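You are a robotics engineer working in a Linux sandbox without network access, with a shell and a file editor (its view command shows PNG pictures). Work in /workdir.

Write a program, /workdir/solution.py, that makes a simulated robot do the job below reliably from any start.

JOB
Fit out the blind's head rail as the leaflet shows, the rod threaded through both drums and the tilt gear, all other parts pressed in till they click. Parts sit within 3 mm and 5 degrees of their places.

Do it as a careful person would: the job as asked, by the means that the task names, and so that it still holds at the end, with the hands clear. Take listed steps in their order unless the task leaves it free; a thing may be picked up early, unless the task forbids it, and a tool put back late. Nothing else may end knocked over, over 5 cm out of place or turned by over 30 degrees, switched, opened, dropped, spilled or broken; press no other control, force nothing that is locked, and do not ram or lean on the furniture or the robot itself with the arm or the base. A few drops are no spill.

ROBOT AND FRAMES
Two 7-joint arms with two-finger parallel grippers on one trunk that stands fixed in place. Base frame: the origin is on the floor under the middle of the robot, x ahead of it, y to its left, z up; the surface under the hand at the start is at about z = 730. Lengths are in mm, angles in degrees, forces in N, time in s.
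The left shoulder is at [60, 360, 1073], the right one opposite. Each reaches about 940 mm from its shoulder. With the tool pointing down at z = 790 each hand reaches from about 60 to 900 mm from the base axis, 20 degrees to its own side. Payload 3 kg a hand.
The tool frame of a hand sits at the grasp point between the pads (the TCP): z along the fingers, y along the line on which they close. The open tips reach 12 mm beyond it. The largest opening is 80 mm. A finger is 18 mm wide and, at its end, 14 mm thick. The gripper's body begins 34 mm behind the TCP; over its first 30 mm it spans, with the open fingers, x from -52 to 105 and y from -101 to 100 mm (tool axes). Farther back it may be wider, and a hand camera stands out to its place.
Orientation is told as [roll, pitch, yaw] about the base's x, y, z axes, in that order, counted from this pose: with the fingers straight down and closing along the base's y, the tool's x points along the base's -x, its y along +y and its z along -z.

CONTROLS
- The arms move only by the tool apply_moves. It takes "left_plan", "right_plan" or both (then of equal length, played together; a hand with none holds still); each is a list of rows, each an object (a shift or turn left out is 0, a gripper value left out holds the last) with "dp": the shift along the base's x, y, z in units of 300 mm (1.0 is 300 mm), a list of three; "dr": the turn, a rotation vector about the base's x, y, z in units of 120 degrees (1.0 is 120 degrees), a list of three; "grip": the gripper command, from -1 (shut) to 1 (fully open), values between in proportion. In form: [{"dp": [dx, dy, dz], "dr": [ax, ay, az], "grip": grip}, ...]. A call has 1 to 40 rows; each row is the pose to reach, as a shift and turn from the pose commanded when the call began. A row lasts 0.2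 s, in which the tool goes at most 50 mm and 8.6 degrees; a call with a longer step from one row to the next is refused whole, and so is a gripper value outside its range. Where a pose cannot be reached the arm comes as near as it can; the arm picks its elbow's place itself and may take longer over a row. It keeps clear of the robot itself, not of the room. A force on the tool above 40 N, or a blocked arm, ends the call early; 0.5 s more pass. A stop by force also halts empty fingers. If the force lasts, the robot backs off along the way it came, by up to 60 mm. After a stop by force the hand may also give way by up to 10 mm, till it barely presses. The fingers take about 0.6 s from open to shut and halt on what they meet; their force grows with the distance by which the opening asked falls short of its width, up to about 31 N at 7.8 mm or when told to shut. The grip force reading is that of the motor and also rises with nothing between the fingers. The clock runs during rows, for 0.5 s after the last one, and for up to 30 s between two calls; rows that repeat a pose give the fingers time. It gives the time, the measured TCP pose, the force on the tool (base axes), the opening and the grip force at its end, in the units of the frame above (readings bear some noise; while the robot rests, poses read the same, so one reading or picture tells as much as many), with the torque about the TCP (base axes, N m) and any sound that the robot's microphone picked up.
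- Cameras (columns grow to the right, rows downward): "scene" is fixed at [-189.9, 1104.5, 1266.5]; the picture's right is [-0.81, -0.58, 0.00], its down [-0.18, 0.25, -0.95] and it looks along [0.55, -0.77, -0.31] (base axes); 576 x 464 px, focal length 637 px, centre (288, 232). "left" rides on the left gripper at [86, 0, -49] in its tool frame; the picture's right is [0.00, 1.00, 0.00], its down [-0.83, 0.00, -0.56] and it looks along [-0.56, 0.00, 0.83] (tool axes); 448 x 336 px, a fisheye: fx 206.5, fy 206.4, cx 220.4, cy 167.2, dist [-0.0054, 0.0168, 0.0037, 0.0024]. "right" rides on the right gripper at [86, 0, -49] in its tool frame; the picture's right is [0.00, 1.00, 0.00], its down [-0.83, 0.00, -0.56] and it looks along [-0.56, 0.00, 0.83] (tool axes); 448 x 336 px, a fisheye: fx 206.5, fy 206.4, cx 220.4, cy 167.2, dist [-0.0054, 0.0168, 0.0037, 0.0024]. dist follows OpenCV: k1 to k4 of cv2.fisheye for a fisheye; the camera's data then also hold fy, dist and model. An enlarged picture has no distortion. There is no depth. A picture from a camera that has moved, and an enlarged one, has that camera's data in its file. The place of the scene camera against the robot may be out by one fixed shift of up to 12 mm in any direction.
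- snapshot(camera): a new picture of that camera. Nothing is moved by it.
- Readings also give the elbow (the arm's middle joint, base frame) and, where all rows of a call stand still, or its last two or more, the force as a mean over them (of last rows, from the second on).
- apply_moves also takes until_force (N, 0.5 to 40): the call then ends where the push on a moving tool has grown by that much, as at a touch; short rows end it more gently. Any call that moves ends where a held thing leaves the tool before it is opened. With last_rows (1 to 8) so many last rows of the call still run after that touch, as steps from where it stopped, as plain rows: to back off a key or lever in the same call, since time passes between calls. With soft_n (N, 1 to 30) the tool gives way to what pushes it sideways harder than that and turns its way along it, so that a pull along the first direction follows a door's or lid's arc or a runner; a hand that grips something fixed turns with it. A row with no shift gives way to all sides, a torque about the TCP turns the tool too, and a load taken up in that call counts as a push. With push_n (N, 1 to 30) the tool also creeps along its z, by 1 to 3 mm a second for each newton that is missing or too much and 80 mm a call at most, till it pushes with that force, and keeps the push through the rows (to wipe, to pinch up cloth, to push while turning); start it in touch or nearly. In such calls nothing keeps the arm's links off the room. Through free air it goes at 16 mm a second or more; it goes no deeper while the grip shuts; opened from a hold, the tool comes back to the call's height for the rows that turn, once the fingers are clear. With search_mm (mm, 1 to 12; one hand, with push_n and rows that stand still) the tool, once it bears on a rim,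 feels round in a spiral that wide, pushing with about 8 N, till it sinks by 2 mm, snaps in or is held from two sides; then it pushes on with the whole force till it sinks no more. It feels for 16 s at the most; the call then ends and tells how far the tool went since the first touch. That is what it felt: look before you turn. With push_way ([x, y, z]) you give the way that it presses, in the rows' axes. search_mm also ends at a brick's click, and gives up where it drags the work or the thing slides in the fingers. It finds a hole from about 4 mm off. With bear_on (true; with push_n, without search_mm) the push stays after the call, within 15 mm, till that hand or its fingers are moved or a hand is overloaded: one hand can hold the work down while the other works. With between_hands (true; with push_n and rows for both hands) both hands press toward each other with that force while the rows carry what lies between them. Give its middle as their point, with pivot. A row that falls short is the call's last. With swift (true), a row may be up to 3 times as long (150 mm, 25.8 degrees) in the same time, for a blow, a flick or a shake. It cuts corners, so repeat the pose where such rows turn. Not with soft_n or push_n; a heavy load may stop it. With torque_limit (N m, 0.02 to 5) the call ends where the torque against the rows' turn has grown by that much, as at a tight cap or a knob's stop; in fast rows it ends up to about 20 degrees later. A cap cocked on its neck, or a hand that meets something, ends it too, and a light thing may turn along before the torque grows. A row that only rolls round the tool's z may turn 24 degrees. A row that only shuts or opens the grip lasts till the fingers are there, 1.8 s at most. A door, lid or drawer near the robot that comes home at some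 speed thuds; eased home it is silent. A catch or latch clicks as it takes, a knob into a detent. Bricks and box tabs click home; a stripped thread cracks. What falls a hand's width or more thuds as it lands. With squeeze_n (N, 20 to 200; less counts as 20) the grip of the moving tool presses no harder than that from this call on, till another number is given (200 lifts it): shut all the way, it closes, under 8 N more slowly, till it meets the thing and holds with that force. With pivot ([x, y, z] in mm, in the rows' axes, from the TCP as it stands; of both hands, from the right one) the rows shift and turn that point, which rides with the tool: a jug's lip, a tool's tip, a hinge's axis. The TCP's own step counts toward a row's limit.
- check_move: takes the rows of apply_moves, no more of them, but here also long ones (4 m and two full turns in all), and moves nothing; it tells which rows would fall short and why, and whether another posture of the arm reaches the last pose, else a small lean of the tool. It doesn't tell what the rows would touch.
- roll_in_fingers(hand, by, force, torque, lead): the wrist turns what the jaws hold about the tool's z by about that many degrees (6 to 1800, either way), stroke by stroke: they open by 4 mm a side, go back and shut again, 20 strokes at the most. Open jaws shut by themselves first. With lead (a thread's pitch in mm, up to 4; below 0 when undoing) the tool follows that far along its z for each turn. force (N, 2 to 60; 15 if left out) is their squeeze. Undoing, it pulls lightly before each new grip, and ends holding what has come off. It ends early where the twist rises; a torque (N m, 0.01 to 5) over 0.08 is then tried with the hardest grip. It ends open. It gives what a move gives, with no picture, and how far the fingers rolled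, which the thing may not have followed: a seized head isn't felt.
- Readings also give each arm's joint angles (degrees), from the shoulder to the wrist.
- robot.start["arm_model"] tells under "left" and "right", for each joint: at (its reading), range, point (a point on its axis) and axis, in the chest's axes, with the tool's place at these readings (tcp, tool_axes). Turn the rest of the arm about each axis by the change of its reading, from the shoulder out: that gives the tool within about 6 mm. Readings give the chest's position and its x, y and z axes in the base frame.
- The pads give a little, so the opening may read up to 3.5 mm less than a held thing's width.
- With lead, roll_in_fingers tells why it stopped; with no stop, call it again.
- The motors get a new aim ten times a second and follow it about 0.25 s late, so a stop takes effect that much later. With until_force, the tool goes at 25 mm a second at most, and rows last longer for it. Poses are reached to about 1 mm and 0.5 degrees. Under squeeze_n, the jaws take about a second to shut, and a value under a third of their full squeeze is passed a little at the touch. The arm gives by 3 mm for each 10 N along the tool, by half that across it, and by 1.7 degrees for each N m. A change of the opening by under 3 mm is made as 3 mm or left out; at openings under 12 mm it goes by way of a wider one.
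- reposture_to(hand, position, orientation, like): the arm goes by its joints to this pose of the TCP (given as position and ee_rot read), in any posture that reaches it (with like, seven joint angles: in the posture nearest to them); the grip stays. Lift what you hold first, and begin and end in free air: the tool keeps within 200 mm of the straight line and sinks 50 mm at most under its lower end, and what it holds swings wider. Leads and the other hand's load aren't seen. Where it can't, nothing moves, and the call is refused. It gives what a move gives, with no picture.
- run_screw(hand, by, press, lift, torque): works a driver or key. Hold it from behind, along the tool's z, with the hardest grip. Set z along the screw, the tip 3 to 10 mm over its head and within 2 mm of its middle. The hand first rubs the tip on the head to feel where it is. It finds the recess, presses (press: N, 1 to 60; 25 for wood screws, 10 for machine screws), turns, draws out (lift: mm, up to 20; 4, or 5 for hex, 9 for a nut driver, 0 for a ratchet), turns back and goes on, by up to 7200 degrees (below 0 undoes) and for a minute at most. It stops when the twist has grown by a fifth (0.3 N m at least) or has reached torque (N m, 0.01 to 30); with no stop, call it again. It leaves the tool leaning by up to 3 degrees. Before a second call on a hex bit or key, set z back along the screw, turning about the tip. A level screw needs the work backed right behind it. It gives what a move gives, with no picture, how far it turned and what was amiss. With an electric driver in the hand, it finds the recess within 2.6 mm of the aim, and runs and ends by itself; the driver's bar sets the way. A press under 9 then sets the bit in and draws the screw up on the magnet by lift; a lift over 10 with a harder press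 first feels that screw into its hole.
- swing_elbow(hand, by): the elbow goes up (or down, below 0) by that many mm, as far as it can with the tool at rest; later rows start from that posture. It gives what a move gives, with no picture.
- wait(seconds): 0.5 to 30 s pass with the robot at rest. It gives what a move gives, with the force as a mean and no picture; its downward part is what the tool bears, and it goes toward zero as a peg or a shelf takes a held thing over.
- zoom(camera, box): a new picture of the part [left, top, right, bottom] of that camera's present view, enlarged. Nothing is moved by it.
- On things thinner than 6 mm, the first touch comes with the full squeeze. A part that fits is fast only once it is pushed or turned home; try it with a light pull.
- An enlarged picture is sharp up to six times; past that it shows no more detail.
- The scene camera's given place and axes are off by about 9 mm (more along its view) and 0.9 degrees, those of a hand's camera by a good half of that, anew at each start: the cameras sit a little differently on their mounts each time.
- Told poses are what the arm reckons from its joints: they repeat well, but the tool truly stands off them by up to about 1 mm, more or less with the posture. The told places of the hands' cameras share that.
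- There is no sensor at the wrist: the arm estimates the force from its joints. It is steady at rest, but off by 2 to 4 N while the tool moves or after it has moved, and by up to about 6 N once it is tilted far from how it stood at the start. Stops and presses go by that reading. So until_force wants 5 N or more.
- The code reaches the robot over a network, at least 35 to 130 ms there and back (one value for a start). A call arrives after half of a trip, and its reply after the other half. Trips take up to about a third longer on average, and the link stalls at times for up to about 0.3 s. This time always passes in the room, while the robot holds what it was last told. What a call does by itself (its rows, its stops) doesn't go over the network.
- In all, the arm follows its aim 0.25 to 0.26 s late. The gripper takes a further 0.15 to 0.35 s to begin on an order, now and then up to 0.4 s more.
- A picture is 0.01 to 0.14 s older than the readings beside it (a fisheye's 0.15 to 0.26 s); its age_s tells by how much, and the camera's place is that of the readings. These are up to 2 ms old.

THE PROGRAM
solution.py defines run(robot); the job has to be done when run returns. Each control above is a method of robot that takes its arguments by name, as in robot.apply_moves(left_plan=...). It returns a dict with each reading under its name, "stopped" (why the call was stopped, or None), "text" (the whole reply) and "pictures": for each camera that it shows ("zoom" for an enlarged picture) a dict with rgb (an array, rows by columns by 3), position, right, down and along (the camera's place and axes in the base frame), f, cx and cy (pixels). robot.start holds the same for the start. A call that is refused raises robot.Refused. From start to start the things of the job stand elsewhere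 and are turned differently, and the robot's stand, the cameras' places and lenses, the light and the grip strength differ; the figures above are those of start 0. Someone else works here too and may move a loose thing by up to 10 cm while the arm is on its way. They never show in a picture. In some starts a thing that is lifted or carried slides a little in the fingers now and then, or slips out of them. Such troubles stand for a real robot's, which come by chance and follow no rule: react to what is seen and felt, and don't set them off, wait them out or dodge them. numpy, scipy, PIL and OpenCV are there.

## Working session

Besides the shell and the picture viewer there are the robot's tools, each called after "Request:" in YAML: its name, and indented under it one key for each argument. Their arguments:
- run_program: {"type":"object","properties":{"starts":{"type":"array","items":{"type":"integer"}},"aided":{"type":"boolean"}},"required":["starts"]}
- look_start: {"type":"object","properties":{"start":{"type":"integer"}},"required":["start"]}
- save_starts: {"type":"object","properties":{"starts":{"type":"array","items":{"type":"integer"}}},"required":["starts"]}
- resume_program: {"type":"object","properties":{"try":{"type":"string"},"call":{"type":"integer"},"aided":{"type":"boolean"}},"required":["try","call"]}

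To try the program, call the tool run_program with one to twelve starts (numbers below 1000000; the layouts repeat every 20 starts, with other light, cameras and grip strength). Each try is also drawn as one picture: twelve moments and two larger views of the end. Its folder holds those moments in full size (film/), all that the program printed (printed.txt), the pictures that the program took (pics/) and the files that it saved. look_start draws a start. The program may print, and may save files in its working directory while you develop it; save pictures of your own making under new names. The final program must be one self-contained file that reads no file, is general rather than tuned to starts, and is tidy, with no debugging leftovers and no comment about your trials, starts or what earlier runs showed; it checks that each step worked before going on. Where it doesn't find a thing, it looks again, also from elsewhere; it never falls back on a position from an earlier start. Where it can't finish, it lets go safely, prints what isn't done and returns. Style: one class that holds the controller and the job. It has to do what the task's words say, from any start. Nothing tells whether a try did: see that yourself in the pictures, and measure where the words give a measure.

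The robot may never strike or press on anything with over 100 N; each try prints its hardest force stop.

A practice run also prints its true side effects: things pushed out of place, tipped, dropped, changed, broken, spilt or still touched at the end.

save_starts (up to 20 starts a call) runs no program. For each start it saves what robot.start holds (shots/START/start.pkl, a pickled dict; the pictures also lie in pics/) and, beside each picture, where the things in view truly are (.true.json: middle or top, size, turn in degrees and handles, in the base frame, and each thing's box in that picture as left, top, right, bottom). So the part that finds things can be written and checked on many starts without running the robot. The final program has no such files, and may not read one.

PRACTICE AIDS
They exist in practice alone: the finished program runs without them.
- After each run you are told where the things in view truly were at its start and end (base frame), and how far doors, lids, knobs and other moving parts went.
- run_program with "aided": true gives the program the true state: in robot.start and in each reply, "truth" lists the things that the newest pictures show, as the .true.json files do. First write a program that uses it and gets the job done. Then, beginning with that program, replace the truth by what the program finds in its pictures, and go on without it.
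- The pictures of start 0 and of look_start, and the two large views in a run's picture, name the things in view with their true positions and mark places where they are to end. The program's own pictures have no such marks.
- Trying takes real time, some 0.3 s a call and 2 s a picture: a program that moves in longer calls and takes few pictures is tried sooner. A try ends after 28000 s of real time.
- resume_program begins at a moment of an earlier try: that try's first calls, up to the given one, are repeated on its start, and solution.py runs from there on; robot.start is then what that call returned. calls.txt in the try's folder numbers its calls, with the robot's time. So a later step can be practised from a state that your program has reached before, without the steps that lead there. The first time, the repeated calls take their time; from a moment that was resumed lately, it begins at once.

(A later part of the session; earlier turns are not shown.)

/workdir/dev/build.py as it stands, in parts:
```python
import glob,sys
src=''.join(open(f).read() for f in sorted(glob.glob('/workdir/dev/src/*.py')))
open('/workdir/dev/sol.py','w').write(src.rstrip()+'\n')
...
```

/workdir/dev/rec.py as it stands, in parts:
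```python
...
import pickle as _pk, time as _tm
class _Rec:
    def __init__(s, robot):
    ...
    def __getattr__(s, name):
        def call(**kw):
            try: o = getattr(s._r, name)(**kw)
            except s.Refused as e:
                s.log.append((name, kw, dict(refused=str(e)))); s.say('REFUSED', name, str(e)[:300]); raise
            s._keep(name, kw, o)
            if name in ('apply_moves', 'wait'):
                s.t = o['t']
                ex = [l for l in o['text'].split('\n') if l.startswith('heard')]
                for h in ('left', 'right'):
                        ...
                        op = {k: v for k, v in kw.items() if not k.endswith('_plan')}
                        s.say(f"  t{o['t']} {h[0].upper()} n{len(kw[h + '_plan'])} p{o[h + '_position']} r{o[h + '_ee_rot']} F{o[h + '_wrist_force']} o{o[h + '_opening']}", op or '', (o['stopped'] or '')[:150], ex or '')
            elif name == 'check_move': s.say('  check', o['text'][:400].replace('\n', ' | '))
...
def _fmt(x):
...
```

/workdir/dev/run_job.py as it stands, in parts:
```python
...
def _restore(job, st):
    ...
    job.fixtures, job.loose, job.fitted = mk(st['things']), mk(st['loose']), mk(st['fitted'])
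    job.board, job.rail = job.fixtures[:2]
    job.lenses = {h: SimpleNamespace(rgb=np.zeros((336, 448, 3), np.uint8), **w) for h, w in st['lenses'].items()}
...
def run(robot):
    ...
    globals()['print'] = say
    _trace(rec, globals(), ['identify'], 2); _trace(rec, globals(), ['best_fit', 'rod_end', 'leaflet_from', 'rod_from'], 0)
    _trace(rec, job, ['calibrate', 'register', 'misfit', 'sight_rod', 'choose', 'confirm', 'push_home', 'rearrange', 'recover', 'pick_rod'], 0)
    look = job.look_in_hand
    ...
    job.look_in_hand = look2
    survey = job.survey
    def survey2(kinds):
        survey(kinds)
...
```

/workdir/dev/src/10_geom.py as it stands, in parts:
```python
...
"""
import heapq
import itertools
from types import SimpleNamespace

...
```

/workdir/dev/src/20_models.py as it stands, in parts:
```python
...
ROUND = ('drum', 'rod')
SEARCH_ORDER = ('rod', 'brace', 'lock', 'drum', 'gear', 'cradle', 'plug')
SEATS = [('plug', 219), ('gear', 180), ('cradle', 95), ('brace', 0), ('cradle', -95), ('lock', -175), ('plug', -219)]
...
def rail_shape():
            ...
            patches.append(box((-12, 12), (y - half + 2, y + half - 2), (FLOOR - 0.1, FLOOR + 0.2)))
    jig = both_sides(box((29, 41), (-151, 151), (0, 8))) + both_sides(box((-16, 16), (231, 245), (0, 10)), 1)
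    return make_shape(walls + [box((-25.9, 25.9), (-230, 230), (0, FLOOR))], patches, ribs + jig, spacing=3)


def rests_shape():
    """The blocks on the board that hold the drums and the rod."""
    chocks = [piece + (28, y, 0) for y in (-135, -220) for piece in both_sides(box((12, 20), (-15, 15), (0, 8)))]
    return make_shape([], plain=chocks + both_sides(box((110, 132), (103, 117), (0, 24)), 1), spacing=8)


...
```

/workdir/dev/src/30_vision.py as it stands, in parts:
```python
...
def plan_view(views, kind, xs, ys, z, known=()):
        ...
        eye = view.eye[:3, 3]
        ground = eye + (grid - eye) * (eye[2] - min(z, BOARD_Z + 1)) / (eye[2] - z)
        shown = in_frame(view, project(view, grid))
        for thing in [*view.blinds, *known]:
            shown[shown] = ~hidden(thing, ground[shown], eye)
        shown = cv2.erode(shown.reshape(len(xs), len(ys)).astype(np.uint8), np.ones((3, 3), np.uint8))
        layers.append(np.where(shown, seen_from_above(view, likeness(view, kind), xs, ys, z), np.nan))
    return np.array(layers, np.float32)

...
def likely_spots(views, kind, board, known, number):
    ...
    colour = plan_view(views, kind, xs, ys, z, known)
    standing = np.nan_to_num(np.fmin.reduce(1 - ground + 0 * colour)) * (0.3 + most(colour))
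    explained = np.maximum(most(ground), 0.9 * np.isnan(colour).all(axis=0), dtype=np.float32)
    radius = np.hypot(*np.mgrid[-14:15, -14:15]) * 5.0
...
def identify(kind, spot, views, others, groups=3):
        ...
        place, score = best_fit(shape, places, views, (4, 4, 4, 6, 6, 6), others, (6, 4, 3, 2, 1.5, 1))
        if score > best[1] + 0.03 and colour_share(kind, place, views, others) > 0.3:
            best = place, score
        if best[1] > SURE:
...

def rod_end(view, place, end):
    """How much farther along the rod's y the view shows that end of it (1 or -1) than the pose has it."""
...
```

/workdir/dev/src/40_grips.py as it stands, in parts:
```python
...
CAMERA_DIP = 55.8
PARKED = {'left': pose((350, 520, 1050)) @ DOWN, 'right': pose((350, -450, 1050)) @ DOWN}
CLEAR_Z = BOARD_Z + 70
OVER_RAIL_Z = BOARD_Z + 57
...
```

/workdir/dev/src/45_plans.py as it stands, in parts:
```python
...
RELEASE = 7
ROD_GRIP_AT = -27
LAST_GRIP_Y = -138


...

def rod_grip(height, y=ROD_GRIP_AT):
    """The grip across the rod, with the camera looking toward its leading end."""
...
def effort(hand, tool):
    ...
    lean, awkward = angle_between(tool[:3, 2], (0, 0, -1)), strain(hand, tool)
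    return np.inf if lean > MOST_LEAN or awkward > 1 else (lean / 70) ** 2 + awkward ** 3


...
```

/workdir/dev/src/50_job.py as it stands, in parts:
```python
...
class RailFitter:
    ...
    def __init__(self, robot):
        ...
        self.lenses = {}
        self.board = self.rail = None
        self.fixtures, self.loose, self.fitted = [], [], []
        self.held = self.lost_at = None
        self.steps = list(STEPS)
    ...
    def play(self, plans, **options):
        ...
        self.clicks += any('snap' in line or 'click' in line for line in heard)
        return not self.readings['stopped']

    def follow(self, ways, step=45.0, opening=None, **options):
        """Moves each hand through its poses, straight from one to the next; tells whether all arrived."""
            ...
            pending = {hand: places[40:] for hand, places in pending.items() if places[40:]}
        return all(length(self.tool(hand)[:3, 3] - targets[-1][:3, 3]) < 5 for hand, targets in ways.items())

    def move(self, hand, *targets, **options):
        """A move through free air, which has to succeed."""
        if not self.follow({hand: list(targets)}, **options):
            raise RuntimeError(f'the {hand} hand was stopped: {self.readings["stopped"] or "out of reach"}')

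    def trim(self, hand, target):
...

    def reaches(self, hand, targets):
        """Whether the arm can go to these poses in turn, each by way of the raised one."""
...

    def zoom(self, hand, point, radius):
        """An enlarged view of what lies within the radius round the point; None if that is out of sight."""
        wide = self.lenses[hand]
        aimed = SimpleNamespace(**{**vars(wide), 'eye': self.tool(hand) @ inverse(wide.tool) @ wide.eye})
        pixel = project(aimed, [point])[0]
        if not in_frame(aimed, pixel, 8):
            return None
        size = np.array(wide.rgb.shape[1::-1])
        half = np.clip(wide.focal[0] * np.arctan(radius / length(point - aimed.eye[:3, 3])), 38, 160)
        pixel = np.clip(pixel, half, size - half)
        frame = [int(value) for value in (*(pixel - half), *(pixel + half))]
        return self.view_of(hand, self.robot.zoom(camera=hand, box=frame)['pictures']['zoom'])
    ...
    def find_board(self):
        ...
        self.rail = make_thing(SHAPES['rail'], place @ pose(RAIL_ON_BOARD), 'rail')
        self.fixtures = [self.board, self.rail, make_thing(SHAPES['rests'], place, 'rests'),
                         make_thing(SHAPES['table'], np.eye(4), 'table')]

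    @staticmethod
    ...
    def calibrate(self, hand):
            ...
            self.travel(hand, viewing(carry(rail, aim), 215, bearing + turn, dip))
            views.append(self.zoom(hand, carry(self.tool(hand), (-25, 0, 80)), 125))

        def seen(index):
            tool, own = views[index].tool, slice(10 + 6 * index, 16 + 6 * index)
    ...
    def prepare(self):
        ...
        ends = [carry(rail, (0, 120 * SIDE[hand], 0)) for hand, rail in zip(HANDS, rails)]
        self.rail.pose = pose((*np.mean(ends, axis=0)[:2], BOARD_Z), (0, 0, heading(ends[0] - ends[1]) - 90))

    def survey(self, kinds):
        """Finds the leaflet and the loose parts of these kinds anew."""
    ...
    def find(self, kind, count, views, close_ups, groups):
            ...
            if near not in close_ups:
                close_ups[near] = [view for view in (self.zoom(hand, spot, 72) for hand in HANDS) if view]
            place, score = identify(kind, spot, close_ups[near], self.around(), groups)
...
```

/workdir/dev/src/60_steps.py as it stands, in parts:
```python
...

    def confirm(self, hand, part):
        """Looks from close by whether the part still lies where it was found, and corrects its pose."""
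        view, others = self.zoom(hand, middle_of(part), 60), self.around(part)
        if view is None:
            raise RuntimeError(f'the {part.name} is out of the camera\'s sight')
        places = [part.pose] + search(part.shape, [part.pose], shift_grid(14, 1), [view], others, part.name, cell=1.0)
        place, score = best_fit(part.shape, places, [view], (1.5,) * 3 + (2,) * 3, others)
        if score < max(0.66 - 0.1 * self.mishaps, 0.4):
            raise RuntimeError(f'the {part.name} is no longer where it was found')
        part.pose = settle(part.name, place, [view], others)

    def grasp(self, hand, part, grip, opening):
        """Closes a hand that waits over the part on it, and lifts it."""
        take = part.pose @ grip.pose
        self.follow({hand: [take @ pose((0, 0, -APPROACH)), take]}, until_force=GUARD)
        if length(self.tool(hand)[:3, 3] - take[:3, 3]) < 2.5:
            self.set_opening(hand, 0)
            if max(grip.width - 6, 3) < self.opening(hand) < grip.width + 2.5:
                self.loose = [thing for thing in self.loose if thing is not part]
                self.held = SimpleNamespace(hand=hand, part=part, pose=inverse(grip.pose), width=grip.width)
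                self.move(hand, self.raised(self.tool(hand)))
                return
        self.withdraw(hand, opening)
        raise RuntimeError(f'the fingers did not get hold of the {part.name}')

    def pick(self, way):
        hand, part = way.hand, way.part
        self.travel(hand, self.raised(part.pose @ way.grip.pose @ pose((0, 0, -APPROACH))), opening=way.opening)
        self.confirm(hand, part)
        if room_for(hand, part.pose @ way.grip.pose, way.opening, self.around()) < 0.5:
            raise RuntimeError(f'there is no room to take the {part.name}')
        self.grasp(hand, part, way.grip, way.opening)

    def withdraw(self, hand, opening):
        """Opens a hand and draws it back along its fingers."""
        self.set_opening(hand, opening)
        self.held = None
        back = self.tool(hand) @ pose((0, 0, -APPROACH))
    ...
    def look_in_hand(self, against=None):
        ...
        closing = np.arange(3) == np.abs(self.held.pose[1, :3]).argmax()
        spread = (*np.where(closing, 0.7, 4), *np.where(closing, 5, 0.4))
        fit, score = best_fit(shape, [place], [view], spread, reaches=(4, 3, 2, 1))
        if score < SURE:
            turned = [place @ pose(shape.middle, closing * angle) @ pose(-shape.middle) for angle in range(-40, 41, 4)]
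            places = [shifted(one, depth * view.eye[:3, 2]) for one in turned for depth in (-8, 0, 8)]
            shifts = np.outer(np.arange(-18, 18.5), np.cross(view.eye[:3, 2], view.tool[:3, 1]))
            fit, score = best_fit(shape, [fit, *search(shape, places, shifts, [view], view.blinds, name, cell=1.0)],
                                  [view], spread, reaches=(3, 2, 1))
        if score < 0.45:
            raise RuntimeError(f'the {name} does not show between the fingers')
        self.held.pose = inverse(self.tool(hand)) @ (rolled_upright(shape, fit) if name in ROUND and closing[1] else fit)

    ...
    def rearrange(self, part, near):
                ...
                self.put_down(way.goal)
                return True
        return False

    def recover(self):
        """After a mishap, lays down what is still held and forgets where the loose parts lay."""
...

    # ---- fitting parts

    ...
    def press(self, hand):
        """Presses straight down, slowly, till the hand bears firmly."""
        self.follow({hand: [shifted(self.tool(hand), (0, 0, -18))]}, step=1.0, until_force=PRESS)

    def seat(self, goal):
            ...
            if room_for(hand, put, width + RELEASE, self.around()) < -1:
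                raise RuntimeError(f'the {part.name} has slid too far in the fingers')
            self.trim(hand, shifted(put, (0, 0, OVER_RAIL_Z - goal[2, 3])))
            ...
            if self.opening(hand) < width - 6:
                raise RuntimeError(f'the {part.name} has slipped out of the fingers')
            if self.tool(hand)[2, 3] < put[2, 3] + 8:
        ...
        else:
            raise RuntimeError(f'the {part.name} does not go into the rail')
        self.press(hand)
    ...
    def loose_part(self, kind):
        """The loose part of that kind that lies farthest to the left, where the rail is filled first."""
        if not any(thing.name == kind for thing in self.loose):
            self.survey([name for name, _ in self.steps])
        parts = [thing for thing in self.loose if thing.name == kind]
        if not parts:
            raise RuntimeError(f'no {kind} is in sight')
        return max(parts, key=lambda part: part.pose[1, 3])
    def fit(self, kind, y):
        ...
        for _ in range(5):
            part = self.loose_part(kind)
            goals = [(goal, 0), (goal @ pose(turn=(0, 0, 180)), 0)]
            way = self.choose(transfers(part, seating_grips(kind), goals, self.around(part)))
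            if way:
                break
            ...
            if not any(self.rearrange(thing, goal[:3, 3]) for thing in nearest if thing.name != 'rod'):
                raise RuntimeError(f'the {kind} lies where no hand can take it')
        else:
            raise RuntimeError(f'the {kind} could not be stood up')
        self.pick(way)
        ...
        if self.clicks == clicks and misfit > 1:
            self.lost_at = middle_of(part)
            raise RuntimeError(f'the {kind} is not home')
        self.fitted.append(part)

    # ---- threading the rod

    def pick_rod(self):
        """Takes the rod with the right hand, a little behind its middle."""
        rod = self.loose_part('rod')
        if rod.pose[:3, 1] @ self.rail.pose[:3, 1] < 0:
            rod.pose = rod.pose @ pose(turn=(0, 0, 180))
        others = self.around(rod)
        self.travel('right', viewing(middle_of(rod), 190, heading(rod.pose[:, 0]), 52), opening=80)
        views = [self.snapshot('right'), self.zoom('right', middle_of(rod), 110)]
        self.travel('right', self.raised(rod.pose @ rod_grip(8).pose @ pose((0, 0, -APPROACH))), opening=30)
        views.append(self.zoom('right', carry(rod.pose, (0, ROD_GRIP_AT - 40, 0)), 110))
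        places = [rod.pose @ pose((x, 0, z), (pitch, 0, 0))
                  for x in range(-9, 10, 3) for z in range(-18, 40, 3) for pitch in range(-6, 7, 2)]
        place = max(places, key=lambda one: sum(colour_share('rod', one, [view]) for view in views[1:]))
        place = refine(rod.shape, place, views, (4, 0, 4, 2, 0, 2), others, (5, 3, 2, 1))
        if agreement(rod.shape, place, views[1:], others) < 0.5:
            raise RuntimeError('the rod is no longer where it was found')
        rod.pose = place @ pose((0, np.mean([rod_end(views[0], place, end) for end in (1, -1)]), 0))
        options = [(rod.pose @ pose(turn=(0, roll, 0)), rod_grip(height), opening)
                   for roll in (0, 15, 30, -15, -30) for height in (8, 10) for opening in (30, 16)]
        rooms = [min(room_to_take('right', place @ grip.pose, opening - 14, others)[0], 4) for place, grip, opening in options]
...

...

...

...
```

```bash
cd /workdir; python3 - <<'EOF'
def edit(p,*pairs):
    p='/workdir/dev/src/'+p; s=open(p).read()
    for a,b in pairs:
        if isinstance(a,tuple):
            i=s.index(a[0]); j=s.index(a[1],i) if a[1] else len(s); s=s[:i]+b+s[j:]
        else:
            assert s.count(a)==1,(p,a,s.count(a)); s=s.replace(a,b)
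    open(p,'w').write(s)
open('/workdir/dev/ed.py','w').write('''def edit(p,*pairs):
    p='/workdir/dev/src/'+p; s=open(p).read()
    for a,b in pairs:
        if isinstance(a,tuple):
            i=s.index(a[0]); j=s.index(a[1],i) if a[1] else len(s); s=s[:i]+b+s[j:]
        else:
            assert s.count(a)==1,(p,a,s.count(a)); s=s.replace(a,b)
    open(p,'w').write(s)
''')
edit('20_models.py',
("""    jig = both_sides(box((29, 41), (-151, 151), (0, 8))) + both_sides(box((-16, 16), (231, 245), (0, 10)), 1)
""",""),
("patches, ribs + jig, spacing=3","patches, ribs, spacing=3"),
('''"""The blocks on the board that hold the drums and the rod."""
''','''"""The blocks on the board that hold the rail, the drums and the rod."""
    jig = both_sides(box((29, 41), (-151, 151), (0, 8))) + both_sides(box((-16, 16), (231, 245), (0, 10)), 1)
'''),
("""    return make_shape([], plain=chocks + both_sides(box((110, 132), (103, 117), (0, 24)), 1), spacing=8)""",
"""    forks = both_sides(box((110, 132), (103, 117), (0, 24)), 1)
    return make_shape([], plain=[piece + RAIL_ON_BOARD for piece in jig] + chocks + forks, spacing=8)"""),
("'drum', 'gear', 'cradle', 'plug')","'drum', 'gear', 'plug', 'cradle')"))
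edit('30_vision.py',
(("        ground = eye + (grid - eye)","        shown = cv2.erode"),'''        shown = in_frame(view, project(view, grid))
        for thing in [*view.blinds, *known]:
            foot = min(z, carry(thing.pose, thing.shape.corners)[:, 2].min() + 1)
            shown[shown] = ~hidden(thing, eye + (grid[shown] - eye) * (eye[2] - foot) / (eye[2] - z), eye)
'''),
("""    standing = np.nan_to_num(np.fmin.reduce(1 - ground + 0 * colour)) * (0.3 + most(colour))
""","""    unknown = 1 - ground + 0 * colour
    nearest = np.argmin([np.abs(ys - view.eye[1, 3]) for view in views], axis=0)
    standing = np.nan_to_num(np.fmin.reduce(unknown) + np.choose(nearest, unknown)) * (0.3 + most(colour)) / 2
"""),
("""        if score > best[1] + 0.03 and colour_share(kind, place, views, others) > 0.3:
""","""        stands = abs(clearance(carry(place, shape.skin), [thing for thing in others if thing.name != 'rests'])) < 6.5
        if score > best[1] + 0.03 and stands and colour_share(kind, place, views, others) > 0.3:
"""),
('''def rod_end(''','''def rod_on_colour(places, views):
    """Of many poses of the rod, the one whose axis has most of the rod's colour in the views."""
    places = np.array(places)
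    points = places[:, None, :3, 3] + np.linspace(-ROD_HALF, ROD_HALF, 50)[:, None] * places[:, None, :3, 1]
    scores = 0
    for view in views:
        colour = cv2.GaussianBlur(likeness(view, 'rod'), (0, 0), 4)
        scores += sample(colour, project(view, points.reshape(-1, 3)).reshape(len(places), -1, 2)).mean(axis=1)
    return places[scores.argmax()]


def rod_end('''))
edit('40_grips.py',
("PARKED = {'left': pose((350, 520, 1050)) @ DOWN, 'right': pose((350, -450, 1050)) @ DOWN}\n",
 "PARKED = {hand: pose((400, 510 * SIDE[hand], 1050)) @ DOWN for hand in HANDS}\nPARKED_JOINTS = [-24, -28, 0, 150, 0, 58, -24]\n"))
edit('45_plans.py',
("""    return np.inf if lean > MOST_LEAN or awkward > 1 else (lean / 70) ** 2 + awkward ** 3
""","""    twist = yaw_and_lean(hand, tool)[0] - 45 * SIDE[hand]
    return np.inf if lean > MOST_LEAN or awkward > 1 else (lean / 70) ** 2 + (twist / 280) ** 2 + awkward ** 3
"""),
("ROD_GRIP_AT = -27\nLAST_GRIP_Y = -138\n","""FIRST_GRIP_Y = -27
LAST_GRIP_Y = -138
ROD_GRIP_HEIGHT = 7.0
DRUM_MOUTHS = (-120, 70)
"""),
("def rod_grip(height, y=ROD_GRIP_AT):","def rod_grip(y, height=ROD_GRIP_HEIGHT):"))
edit('50_job.py',
("self.held = self.lost_at = None","self.held = self.lost = None"),
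("""        return not self.readings['stopped']

    def follow""","""        return not self.readings['stopped'] and 'out of reach' not in self.readings['text']

    def follow"""),
("""        return all(length(self.tool(hand)[:3, 3] - targets[-1][:3, 3]) < 5 for hand, targets in ways.items())
""","""        return True
"""),
("""        if not self.follow({hand: list(targets)}, **options):
            raise RuntimeError(f'the {hand} hand was stopped: {self.readings["stopped"] or "out of reach"}')
""","""        if self.follow({hand: list(targets)}, **options):
            return
        if self.readings['stopped'] or length(self.tool(hand)[:3, 3] - targets[-1][:3, 3]) > 2:
            raise RuntimeError(f'the {hand} hand was stopped: {self.readings["stopped"] or "out of reach"}')
"""),
('''    def reaches(self''','''    def unwind(self, hand):
        """Brings an arm whose shoulder or forearm has wound up back to its plain posture."""
        joints = self.readings[f'{hand}_joint angles']
        if max(abs(joints[0]), abs(joints[2]), abs(joints[4])) > 90:
            self.park(hand)
            with contextlib.suppress(self.robot.Refused):
                self.readings = self.robot.reposture_to(
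                    hand=hand, position=PARKED[hand][:3, 3].tolist(), orientation=[0, 0, 0], like=PARKED_JOINTS)

    def reaches(self'''),
("""        self.rail.pose = pose((*np.mean(ends, axis=0)[:2], BOARD_Z), (0, 0, heading(ends[0] - ends[1]) - 90))
""","""        self.rail.pose = pose((*np.mean(ends, axis=0)[:2], BOARD_Z), (0, 0, heading(ends[0] - ends[1]) - 90))
        self.board.pose = self.rests.pose = self.rail.pose @ inverse(pose(RAIL_ON_BOARD))
"""),
("""        self.fixtures = [self.board, self.rail, make_thing(SHAPES['rests'], place, 'rests'),
                         make_thing(SHAPES['table'], np.eye(4), 'table')]
""","""        self.rests = make_thing(SHAPES['rests'], place, 'rests')
        self.fixtures = [self.board, self.rail, self.rests, make_thing(SHAPES['table'], np.eye(4), 'table')]
"""),
("self.board = self.rail = None","self.board = self.rail = self.rests = None"),
(("    def survey(self",None),'''    def forget(self, part):
        self.loose = [thing for thing in self.loose if thing is not part]

    def missing(self):
        """The kinds of the parts that are still to be fitted and whose places aren't known."""
        return Counter(kind for kind, _ in self.steps) - Counter(part.name for part in self.loose)

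    def survey(self, needed):
        """Finds the leaflet and the loose parts, looking again from elsewhere while the needed kind is missing."""
        for shift, dip, groups in (((0, 0, 0), 76, 3), ((-60, 90, -40), 70, 4), ((60, -110, -40), 90, 4)):
            views = self.overview(self.board.pose @ pose(shift), dip)
            if not any(thing.name == 'leaflet' for thing in self.fixtures):
                place, clearness = leaflet_from(views, self.board)
                if clearness > 0.6:
                    self.fixtures.append(make_thing(SHAPES['leaflet'], place, 'leaflet'))
            self.loose = [part for part in self.loose if colour_share(part.name, part.pose, views, self.around(part)) > 0.3]
            close_ups = {}
            for kind in sorted(self.missing(), key=SEARCH_ORDER.index):
                self.loose += self.find_rod(views) if kind == 'rod' else self.find(kind, views, close_ups, groups)
            if not self.missing() or (groups > 3 and needed not in self.missing()):
                break

    def find_rod(self, views):
        known = [thing for thing in self.around(self.rail) if thing.name not in ('board', 'table')]
        place = rod_from(views, self.board, known)
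        if place is None:
            return []
        return [make_thing(SHAPES['rod'], refine(SHAPES['rod'], place, views, (5, 0, 0, 0, 0, 2), known, (8, 5, 4)), 'rod')]

    def find(self, kind, views, close_ups, groups):
        """The missing parts of a kind, from close-ups of the likely spots in the wide views."""
        count, found = self.missing()[kind], []
        known = [thing for thing in self.around(self.rests) if thing.name not in ('board', 'table')]
        spots = [(spot, groups) for spot in likely_spots(views, kind, self.board, known, count + 3)]
        if self.lost and self.lost.name == kind:
            x, y, _ = carry(inverse(self.rail.pose), middle_of(self.lost))
            in_rail = [(carry(self.rail.pose, (0, y + step, 10)), 4) for step in (0, 50, -50) if abs(x) < 70]
            spots = spots[:1] + in_rail + spots[1:]
        for spot, tried in spots:
            near = next((key for key in close_ups if length(spot - key) < 15), tuple(spot))
            if near not in close_ups:
                close_ups[near] = [view for view in (self.zoom(hand, spot, 72) for hand in HANDS) if view]
            place, score = identify(kind, spot, close_ups[near], self.around(), tried)
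            if score > 0.6:
                found.append((score, make_thing(SHAPES[kind], settle(kind, place, close_ups[near], self.around()), kind)))
                found.sort(key=lambda pair: -pair[0])
                found = [pair for k, pair in enumerate(found)
                         if all(length(middle_of(pair[1]) - middle_of(other)) > 20 for _, other in found[:k])]
            if sum(score > SURE for score, _ in found) >= count:
                break
        return [part for _, part in found[:count]]
'''))
edit('10_geom.py',("import heapq\nimport itertools\n","import contextlib\nimport heapq\nimport itertools\nfrom collections import Counter\n"))
edit('60_steps.py',
(("    def confirm(self","    def withdraw"),'''    def confirm(self, hand, part):
        """Looks from close by whether the part still lies where it was found, and corrects its pose."""
        view, others = self.zoom(hand, middle_of(part), 60), self.around(part)
        places = [part.pose] + search(part.shape, [part.pose], shift_grid(14, 1), [view], others, part.name, cell=1.0)
        place, score = best_fit(part.shape, places, [view], (1.5,) * 3 + (2,) * 3, others)
        if score < max(0.64 - 0.08 * self.mishaps, 0.45):
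            self.forget(part)
            raise RuntimeError('it is no longer where it was found')
        part.pose = settle(part.name, place, [view], others)

    def close_on(self, hand, part, grip):
        """Shuts the fingers; tells whether they then hold the part."""
        self.set_opening(hand, 0)
        if max(grip.width - 6, 3) < self.opening(hand) < grip.width + 2.5:
            self.forget(part)
            self.held = SimpleNamespace(hand=hand, part=part, pose=inverse(grip.pose), width=grip.width)
        return self.held is not None

    def grasp(self, hand, part, grip, opening):
        """Lowers a hand that waits over the part and closes it on it."""
        take = part.pose @ grip.pose
        self.follow({hand: [take @ pose((0, 0, -APPROACH)), take]}, until_force=GUARD)
        if length(self.tool(hand)[:3, 3] - take[:3, 3]) > 2.5 or not self.close_on(hand, part, grip):
            self.forget(part)
            self.withdraw(hand, opening)
            raise RuntimeError('the fingers did not get hold of it')

    def pick(self, way):
        hand, part = way.hand, way.part
        self.travel(hand, self.raised(part.pose @ way.grip.pose @ pose((0, 0, -APPROACH))), opening=way.opening)
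        self.confirm(hand, part)
        if room_for(hand, part.pose @ way.grip.pose, way.opening, self.around()) < 0.5:
            raise RuntimeError('there is no room to take it')
        self.grasp(hand, part, way.grip, way.opening)
        self.move(hand, self.raised(self.tool(hand)))

'''),
("""        spread = (*np.where(closing, 0.7, 4), *np.where(closing, 5, 0.4))
        fit, score = best_fit(shape, [place], [view], spread, reaches=(4, 3, 2, 1))
        if score < SURE:
""","""        firm = (*np.where(closing, 0.6, 1.0), *np.where(closing, 0.5, 0.2))
        slack = (*np.where(closing, 0.6, 4.0), *np.where(closing, 5.0, 0.3))
        fit, score = best_fit(shape, [place], [view], firm, reaches=(4, 3, 2, 1))
        places = [place]
        if score < SURE:
"""),
("""            places = [shifted(one, depth * view.eye[:3, 2]) for one in turned for depth in (-8, 0, 8)]
""","""            turned = [shifted(one, depth * view.eye[:3, 2]) for one in turned for depth in (-8, 0, 8)]
"""),
("""            fit, score = best_fit(shape, [fit, *search(shape, places, shifts, [view], view.blinds, name, cell=1.0)],
                                  [view], spread, reaches=(3, 2, 1))
        if score < 0.45:
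            raise RuntimeError(f'the {name} does not show between the fingers')
""","""            places += search(shape, turned, shifts, [view], view.blinds, name, cell=1.0)
        slid, better = best_fit(shape, places, [view], slack, reaches=(4, 3, 2, 1))
        if better > score + 0.05:
            fit, score = slid, better
        if score < 0.45:
            raise RuntimeError('it does not show between the fingers')
"""),
(("    def recover(self","    # ---- fitting parts"),'''    def free_hand(self):
        """Lets go of what is still held after a mishap: back where it came from, a threaded rod where it is."""
        hand, load = self.held.hand, self.load()
        self.set_opening(hand, 0)
        if load.name == 'rod' and self.is_threaded(load):
            self.loose.append(load)
            self.withdraw(hand, 15)
        elif self.opening(hand) > 3:
            self.put_down(self.held.part.pose, look=False)
        else:
            self.lost = load
            self.withdraw(hand, 0)

'''),
("""        self.follow({hand: [shifted(self.tool(hand), (0, 0, -18))]}, step=1.0, until_force=PRESS)
""","""        borne = max(self.readings[f'{hand}_wrist_force'][2], 0)
        self.follow({hand: [shifted(self.tool(hand), (0, 0, -18))]}, step=1.0, until_force=max(PRESS - borne, GUARD))
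"""),
("f'the {part.name} has slid too far in the fingers'","'it has slid too far in the fingers'"),
("f'the {part.name} has slipped out of the fingers'","'it has slipped out of the fingers'"),
("f'the {part.name} does not go into the rail'","'it does not go into the rail'"),
("""        if not any(thing.name == kind for thing in self.loose):
            self.survey([name for name, _ in self.steps])
""","""        if kind in self.missing():
            self.survey(kind)
"""),
("f'no {kind} is in sight'","'it is not in sight'"),
("f'the {kind} lies where no hand can take it'","'it lies where no hand can take it'"),
("f'the {kind} could not be stood up'","'it could not be stood up'"),
("""            part = self.loose_part(kind)
            goals""","""            part = self.loose_part(kind)
            for hand in HANDS:
                self.unwind(hand)
            goals"""),
("""            self.lost_at = middle_of(part)
            raise RuntimeError(f'the {kind} is not home')
""","""            self.lost = part
            raise RuntimeError('it is not home')
"""),
(("    # ---- threading the rod",None),'''    # ---- threading the rod

    def tip_of(self, rod):
        """The rod's leading end: off the line of the drums in x and z, and along the rail in y."""
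        return carry(inverse(self.place_in_rail('rod', 0)) @ rod.pose, (0, ROD_HALF, 0))

    def is_threaded(self, rod):
        """Whether the rod runs into the first drum."""
        x, y, z = carry(inverse(rod.pose) @ self.place_in_rail('rod', DRUM_MOUTHS[0]), (0, 0, 0))
        return np.hypot(x, z) < 6 and abs(y) < ROD_HALF - 2

    def measure_rod(self, rod, y):
        """Corrects the loose rod's pose from the side and from over that y of it, where the right hand then waits."""
        others, spot = self.around(rod), carry(rod.pose, (0, y, 0))
        self.travel('right', viewing(carry(rod.pose, (0, -70, 0)), 200, heading(rod.pose[:, 0]), 58), opening=80)
        side, rear = self.zoom('right', spot, 110), self.zoom('right', carry(rod.pose, (0, -ROD_HALF, 0)), 70)
        self.travel('right', self.raised(rod.pose @ rod_grip(y).pose @ pose((0, 0, -APPROACH))), opening=30)
        views = [side, rear, self.zoom('right', carry(rod.pose, (0, y - 40, 0)), 110)]
        moves = box(range(-12, 13, 3), (0,), range(-21, 40, 3))
        turns = [pose(turn=(pitch, 0, yaw)) for pitch in np.arange(-9, 10, 1.5) for yaw in (-3, -1.5, 0, 1.5, 3)]
        place = rod_on_colour([rod.pose @ pose(move) @ turn for move in moves for turn in turns], views)
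        place = refine(rod.shape, place, views, (4, 0, 4, 2, 0, 2), others, (5, 3, 2, 1), slack=0.4)
        if agreement(rod.shape, place, views, others) < 0.45:
            self.forget(rod)
            raise RuntimeError('it is no longer where it was found')
        rod.pose = place @ pose((0, rod_end(rear, place, -1), 0))

    def take_rod(self):
        """Grips the rod with the right hand: a little behind its middle, or farther back once it is in both drums."""
        rod = self.loose_part('rod')
        if rod.pose[:3, 1] @ self.rail.pose[:3, 1] < 0:
            rod.pose = rod.pose @ pose(turn=(0, 0, 180))
        y = LAST_GRIP_Y if self.is_threaded(rod) and self.tip_of(rod)[1] > DRUM_MOUTHS[1] + 15 else FIRST_GRIP_Y
        self.unwind('right')
        self.measure_rod(rod, y)
        options = [(rod.pose @ pose(turn=(0, roll, 0)), rod_grip(y, ROD_GRIP_HEIGHT + lift), opening)
                   for lift in (0, 1.5, 3) for roll in (0, 15, 30, -15, -30) for opening in (24, 15)]
        rooms = [min(room_for('right', place @ grip.pose, opening, self.around(rod)), 1.5) for place, grip, opening in options]
        if max(rooms) < 0:
            raise RuntimeError('there is no room to take it')
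        rod.pose, grip, opening = options[int(np.argmax(rooms))]
        self.move('right', self.raised(rod.pose @ grip.pose @ pose((0, 0, -APPROACH))), opening=opening)
        self.grasp('right', rod, grip, opening)

    def rod_tool(self, tip, rise=0.0):
        """The right hand's pose that holds the rod on the line of the drums, its leading end at that y of the rail."""
        return shifted(self.place_in_rail('rod', tip - ROD_HALF), (0, 0, rise)) @ inverse(self.held.pose)

    def carry_rod(self, tip, rise=0.0):
        """Moves the held rod gently; tells whether it got there."""
        arrived = self.follow({'right': [self.rod_tool(tip, rise)]}, step=5, until_force=GUARD)
        if self.opening('right') < 3 or 'left the' in (self.readings['stopped'] or ''):
            raise RuntimeError('it has slipped out of the fingers')
        return arrived

    def watch_rod(self, tip):
        """Puts the left camera where it sees that y of the rail from the side, well away from the right arm."""
        eye = self.place_in_rail('rod', tip) @ pose((150, 150, 205))
        self.move('left', *self.route('left', self.tool('left'), viewing(eye[:3, 3], 0, heading(eye[:, 0]), 95)), opening=80)

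    def sight_rod(self):
        """Measures the held rod against the rail, from behind and from the side."""
        rod, tool = self.load(), self.tool('right')
        points = {'right': carry(tool, (-25, 0, 20)), 'left': carry(rod.pose, (0, ROD_HALF - 30, 0))}
        views = [self.zoom(hand, point, 85) for hand, point in points.items()]
        moves = [self.register(view, point) for view, point in zip(views, points.values())]
        places = [moves[0] @ tool @ pose(turn=(0, pivot, 0)) @ self.held.pose for pivot in np.arange(-15, 15.1, 0.25)]
        place = rod_on_colour(places, views[1:])
        place = place @ pose((0, rod_end(views[1], place, 1), 0))
        place = refine(rod.shape, place, views, (1, 2, 1, 1, 0, 1), self.around(), (4, 3, 2, 1, 1), slack=0.2)
        if min(agreement(rod.shape, place, [view], self.around()) for view in views) < 0.35:
            raise RuntimeError('it does not show where it is held')
        self.held.pose = inverse(tool) @ place

    def enter_drum(self, mouth):
        """Aims the rod's end at a drum's mouth and feeds it in."""
        self.watch_rod(mouth - 20)
        for _ in range(4):
            for _ in range(3):
                self.carry_rod(mouth - 20)
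                self.sight_rod()
                if length(self.tip_of(self.load())[::2]) < 1.5:
                    break
            self.carry_rod(mouth - 8)
            if self.carry_rod(mouth + 27):
                return
        self.carry_rod(mouth - 20)
        raise RuntimeError('it does not go into the drum')

    def regrip_rod(self):
        """Slides the fingers back along the threaded rod and grips it there."""
        rod, grip = self.load(), rod_grip(LAST_GRIP_Y)
        rod.pose = self.place_in_rail('rod', self.tip_of(rod)[1] - ROD_HALF)
        self.set_opening('right', 15)
        self.held = None
        self.loose.append(rod)
        if not self.follow({'right': [rod.pose @ grip.pose]}, until_force=GUARD) or not self.close_on('right', rod, grip):
            self.withdraw('right', 15)
            raise RuntimeError('the fingers did not get hold of it again')

    def push_rod_home(self):
        """Pushes the rod on through the gear till its rear end shows at its place."""
        self.carry_rod(ROD_HALF - 8)
        for _ in range(4):
            tool, rod = self.tool('right'), self.load()
            rear = carry(rod.pose, (0, 15 - ROD_HALF, 0))
            view = self.zoom('right', rear, 70)
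            self.register(view, rear)
            place = self.place_in_rail('rod', self.tip_of(rod)[1] - ROD_HALF)
            place = refine(rod.shape, place @ pose((0, rod_end(view, place, -1), 0)), [view], (1, 2, 0.3, 0, 0, 0), self.around(), (2, 1, 1))
            along = (inverse(rod.pose) @ place)[1, 3]
            self.held.pose = inverse(tool) @ rod.pose @ pose((0, along, 0))
            if abs(self.tip_of(self.load())[1] - ROD_HALF) < 1:
                return
            self.carry_rod(ROD_HALF)
        raise RuntimeError('it does not go home')

    def thread_rod(self):
        """Feeds the rod in from the lock's end, through both drums and the gear, in two strokes."""
        self.take_rod()
        if not self.is_threaded(self.load()):
            self.move('right', *self.route('right', self.tool('right'), self.rod_tool(DRUM_MOUTHS[0] - 20, 45)))
            self.watch_rod(DRUM_MOUTHS[0] - 20)
            self.sight_rod()
            self.carry_rod(DRUM_MOUTHS[0] - 20, rise=30)
            self.enter_drum(DRUM_MOUTHS[0])
        if self.tip_of(self.load())[1] < DRUM_MOUTHS[1] + 15:
            self.enter_drum(DRUM_MOUTHS[1])
            self.park('left')
            self.regrip_rod()
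        self.push_rod_home()
        self.withdraw('right', 15)
        self.fitted.append(make_thing(SHAPES['rod'], self.place_in_rail('rod', 0), 'rod'))

    # ---- the job

    def do_step(self, kind, y):
        """Does one step of the leaflet, starting it over after a mishap."""
        for self.mishaps in range(7):
            try:
                if self.held:
                    self.free_hand()
                return self.thread_rod() if kind == 'rod' else self.fit(kind, y)
            except RuntimeError as trouble:
                print(f'{NAMES[kind]}: {trouble}')
        raise RuntimeError(f'the {NAMES[kind]} could not be fitted')

    def inspect(self):
        """Looks over the fitted rail and presses home what stands proud; gives the parts that stay out of place."""
        faults = []
        for hand in HANDS:
            look = viewing(carry(self.rail.pose, (0, 110 * SIDE[hand], 20)), 230, heading(self.rail.pose[:, 0]), 70)
            for part in self.fitted:
                if (carry(inverse(self.rail.pose), middle_of(part))[1] > 50) == (hand == 'left'):
                    if length(self.tool(hand)[:3, 3] - look[:3, 3]) > 5:
                        self.travel(hand, look, opening=80)
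                    misfit = self.misfit(hand, part)
                    if 1 < misfit < np.inf and part.name not in ROUND:
                        self.push_home(hand, part)
                        misfit = self.misfit(hand, part)
                    if misfit > 1:
                        faults.append(part.name)
        return faults

    def clear_hands(self):
        """Lets go of anything still held, on the board if nothing better works, and parks both hands."""
        if self.held:
            with contextlib.suppress(RuntimeError, self.robot.Refused):
                self.free_hand()
        with contextlib.suppress(RuntimeError, self.robot.Refused):
            if self.held:
                hand = self.held.hand
                self.follow({hand: [shifted(self.tool(hand), (0, 0, -150))]}, until_force=GUARD)
                self.withdraw(hand, self.held.width + RELEASE)
            for hand in HANDS:
                self.park(hand)

    def work(self):
        faults = []
        try:
            self.prepare()
            while self.steps:
                self.do_step(*self.steps[0])
                self.steps.pop(0)
            faults = self.inspect()
        except (RuntimeError, self.robot.Refused) as trouble:
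            print(f'Stopped: {trouble}')
        self.clear_hands()
        undone = [NAMES[kind] for kind in faults + [kind for kind, _ in self.steps]]
        print('Not done: ' + ', '.join(undone) if undone else 'The head rail is fitted out.')


def run(robot):
    RailFitter(robot).work()
'''))
# zoom must raise when out of sight
edit('50_job.py',
('''"""An enlarged view of what lies within the radius round the point; None if that is out of sight."""
        wide = self.lenses[hand]
        aimed = SimpleNamespace(**{**vars(wide), 'eye': self.tool(hand) @ inverse(wide.tool) @ wide.eye})
        pixel = project(aimed, [point])[0]
        if not in_frame(aimed, pixel, 8):
            return None
        size = np.array(wide.rgb.shape[1::-1])
        half = np.clip(wide.focal[0] * np.arctan(radius / length(point - aimed.eye[:3, 3])), 38, 160)
        pixel = np.clip(pixel, half, size - half)
''','''"""An enlarged view of what lies within the radius round the point."""
        wide = self.aimed(hand)
        size = np.array(wide.rgb.shape[1::-1])
        half = np.clip(wide.focal[0] * np.arctan(radius / length(point - wide.eye[:3, 3])), 38, 160)
        pixel = np.clip(project(wide, [point])[0], half, size - half)
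'''),
('''    def zoom(self''','''    def aimed(self, hand):
        """A hand's last wide view, moved to where its camera is now."""
        wide = self.lenses[hand]
        return SimpleNamespace(**{**vars(wide), 'eye': self.tool(hand) @ inverse(wide.tool) @ wide.eye})

    def sees(self, hand, point):
        return in_frame(self.aimed(hand), project(self.aimed(hand), [point])[0], 8)

    def zoom(self'''),
("[view for view in (self.zoom(hand, spot, 72) for hand in HANDS) if view]","[self.zoom(hand, spot, 72) for hand in HANDS if self.sees(hand, spot)]"),
("            views.append(self.zoom(hand, carry(self.tool(hand), (-25, 0, 80)), 125))\n","            views.append(self.zoom(hand, carry(self.tool(hand), (-25, 0, 80)), 125))\n            views[-1].blinds = list(views[-1].blinds)\n"),
("            views[-1].blinds = list(views[-1].blinds)\n",""))
p='/workdir/dev/run_job.py'; s=open(p).read()
s=s.replace("job.board, job.rail = job.fixtures[:2]","job.board, job.rail, job.rests = job.fixtures[:3]")
s=s.replace("'sight_rod', 'choose', 'confirm', 'push_home', 'rearrange', 'recover', 'pick_rod'","'choose', 'confirm', 'push_home', 'rearrange', 'free_hand', 'take_rod', 'inspect'")
s=s.replace("_trace(rec, globals(), ['best_fit', 'rod_end'","_trace(rec, globals(), ['likely_spots', 'best_fit', 'rod_end'")
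s=s.replace("    survey = job.survey\n","""    sight = job.sight_rod
    def sight2():
        sight(); rec.say('sight_rod tip', _fmt(job.tip_of(job.load())), 'held', _fmt(inverse(job.held.pose)))
    job.sight_rod = sight2
    survey = job.survey
""")
open(p,'w').write(s)
p='/workdir/dev/rec.py'; s=open(p).read()
s=s.replace("if name in ('apply_moves', 'wait'):","if name == 'reposture_to': s.say('  reposture', kw['hand'], o[kw['hand'] + '_joint angles'], o['stopped'])\n            if name in ('apply_moves', 'wait'):")
s=s.replace("if l.startswith('heard')]","if l.startswith('heard') or 'out of reach' in l]")
s=s.replace("op or '', (o['stopped'] or '')[:150], ex or '')","op or '', ex or '', (o['stopped'] or '').replace('the force on the tool', 'force')[:110])")
s=s.replace("        def call(**kw):\n","        def call(**kw):\n            if s.t > _LIMIT: raise TimeoutError('practice time is over')\n")
s=s.replace("class _Rec:","_LIMIT = 1000\nclass _Rec:")
open(p,'w').write(s)
EOF
python3 dev/build.py dev/rec.py dev/run_job.py
cat > dev/t9.py <<'EOF'
from rl import *
import time,sys
for run,(a,b) in (('009_start7',(25,26)),('009_start16',(25,26)),('011_start1',(25,26)),('011_start2',(25,26))):
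    V,st,L=views(run)
    fx=[make_thing(SHAPES[n],p,n) for n,p,_ in st['things'] if n in('board','rail','rests','table','leaflet')]
    known=[t for t in fx if t.name in('rail','leaflet')]
    if 'states' in st:
        s2=list(st['states'].values())[1]; parts=s2['loose']
    else: parts=[(n,p) for n,p,_ in st['things']]
    print(run,'rod',rod_from([V[a],V[b]],fx[0],[t for t in fx if t.name in('rests','leaflet')])[:3,3].round(1))
    for k in SEARCH_ORDER:
        if k!='rod': print(k,[s[:2].round().astype(int).tolist() for s in likely_spots([V[a],V[b]],k,fx[0],known,5)])
        known+=[make_thing(SHAPES[n],p,n) for n,p in parts if n==k and p[0,3]<750]
        print('   ',[round(colour_share(k,p,[V[a],V[b]]),2) for n,p in parts if n==k])
EOF
python3 dev/t9.py
```

```text
009_start7 rod [ 643.6 -134.2  763. ]
    [0.78]
brace [[549, -110], [519, -35], [634, -485], [549, -355], [549, -270]]
    [0.82]
lock [[469, -365], [314, -310], [319, -270], [314, -400], [319, -350]]
    [0.59]
drum [[549, -275], [549, -365], [629, 210], [634, -485], [304, -630]]
    [0.76, 0.67]
gear [[589, 280], [304, -115], [709, 80], [314, 125], [314, -215]]
    [0.41]
plug [[634, -485], [519, -35], [534, 440], [304, -635], [634, 210]]
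    [0.86]
cradle [[519, -35], [589, 275], [534, 440], [314, 155], [304, -105]]
    [0.41, 0.75]
009_start16 rod [593.4  15.3 763. ]
    [0.82]
brace [[498, 42], [483, 107], [583, -333], [498, -203], [543, 447]]
    [0.87]
lock [[403, -173], [268, -173], [543, 432], [263, 277], [263, -253]]
    [0.77]
drum [[498, -123], [498, -213], [583, 362], [583, -333], [253, -493]]
    [0.91, 0.75]
gear [[548, 457], [648, 257], [253, 142], [493, 102], [263, -108]]
    [0.35]
plug [[583, -333], [483, 107], [583, 362], [253, -493], [483, 587]]
    [0.82, 0.99]
cradle [[483, 107], [548, 462], [483, 587], [258, -498], [263, 317]]
    [0.42, 0.84]
011_start1 rod [592.3  14.9 763. ]
    [0.84]
brace [[500, 39], [480, 114], [585, -336], [500, -206], [575, 304]]
    [0.88]
lock [[420, -216], [270, -166], [270, 269], [500, -206], [265, -256]]
    []
drum [[495, -121], [495, -211], [585, -336], [430, 244], [430, 34]]
    [0.88, 0.78]
gear [[575, 309], [545, 424], [475, 109], [260, 219], [575, 354]]
    [0.46]
plug [[585, -336], [475, 109], [480, 584], [255, -451], [585, 364]]
    [0.59, 0.92]
cradle [[475, 109], [480, 584], [545, 424], [255, -456], [265, 224]]
    [0.73, 0.73]
011_start2 rod [541.  -87.8 763. ]
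    [0.76]
brace [[446, -57], [431, 183], [471, 98], [536, -432], [451, -302]]
    [0.87]
lock [[371, -332], [606, 243], [216, -302], [221, -262], [216, -347]]
    []
drum [[446, -222], [446, -312], [531, 263], [536, -432], [376, 8]]
    [0.7, 0.54]
gear [[431, 183], [601, 248], [471, 98], [196, -432], [201, -392]]
    [0.28]
plug [[536, -432], [471, 98], [531, 258], [431, 483], [211, -592]]
    [0.92, 0.74]
cradle [[471, 98], [431, 183], [431, 483], [211, 208], [211, -392]]
    [0.78, 0.86]
```

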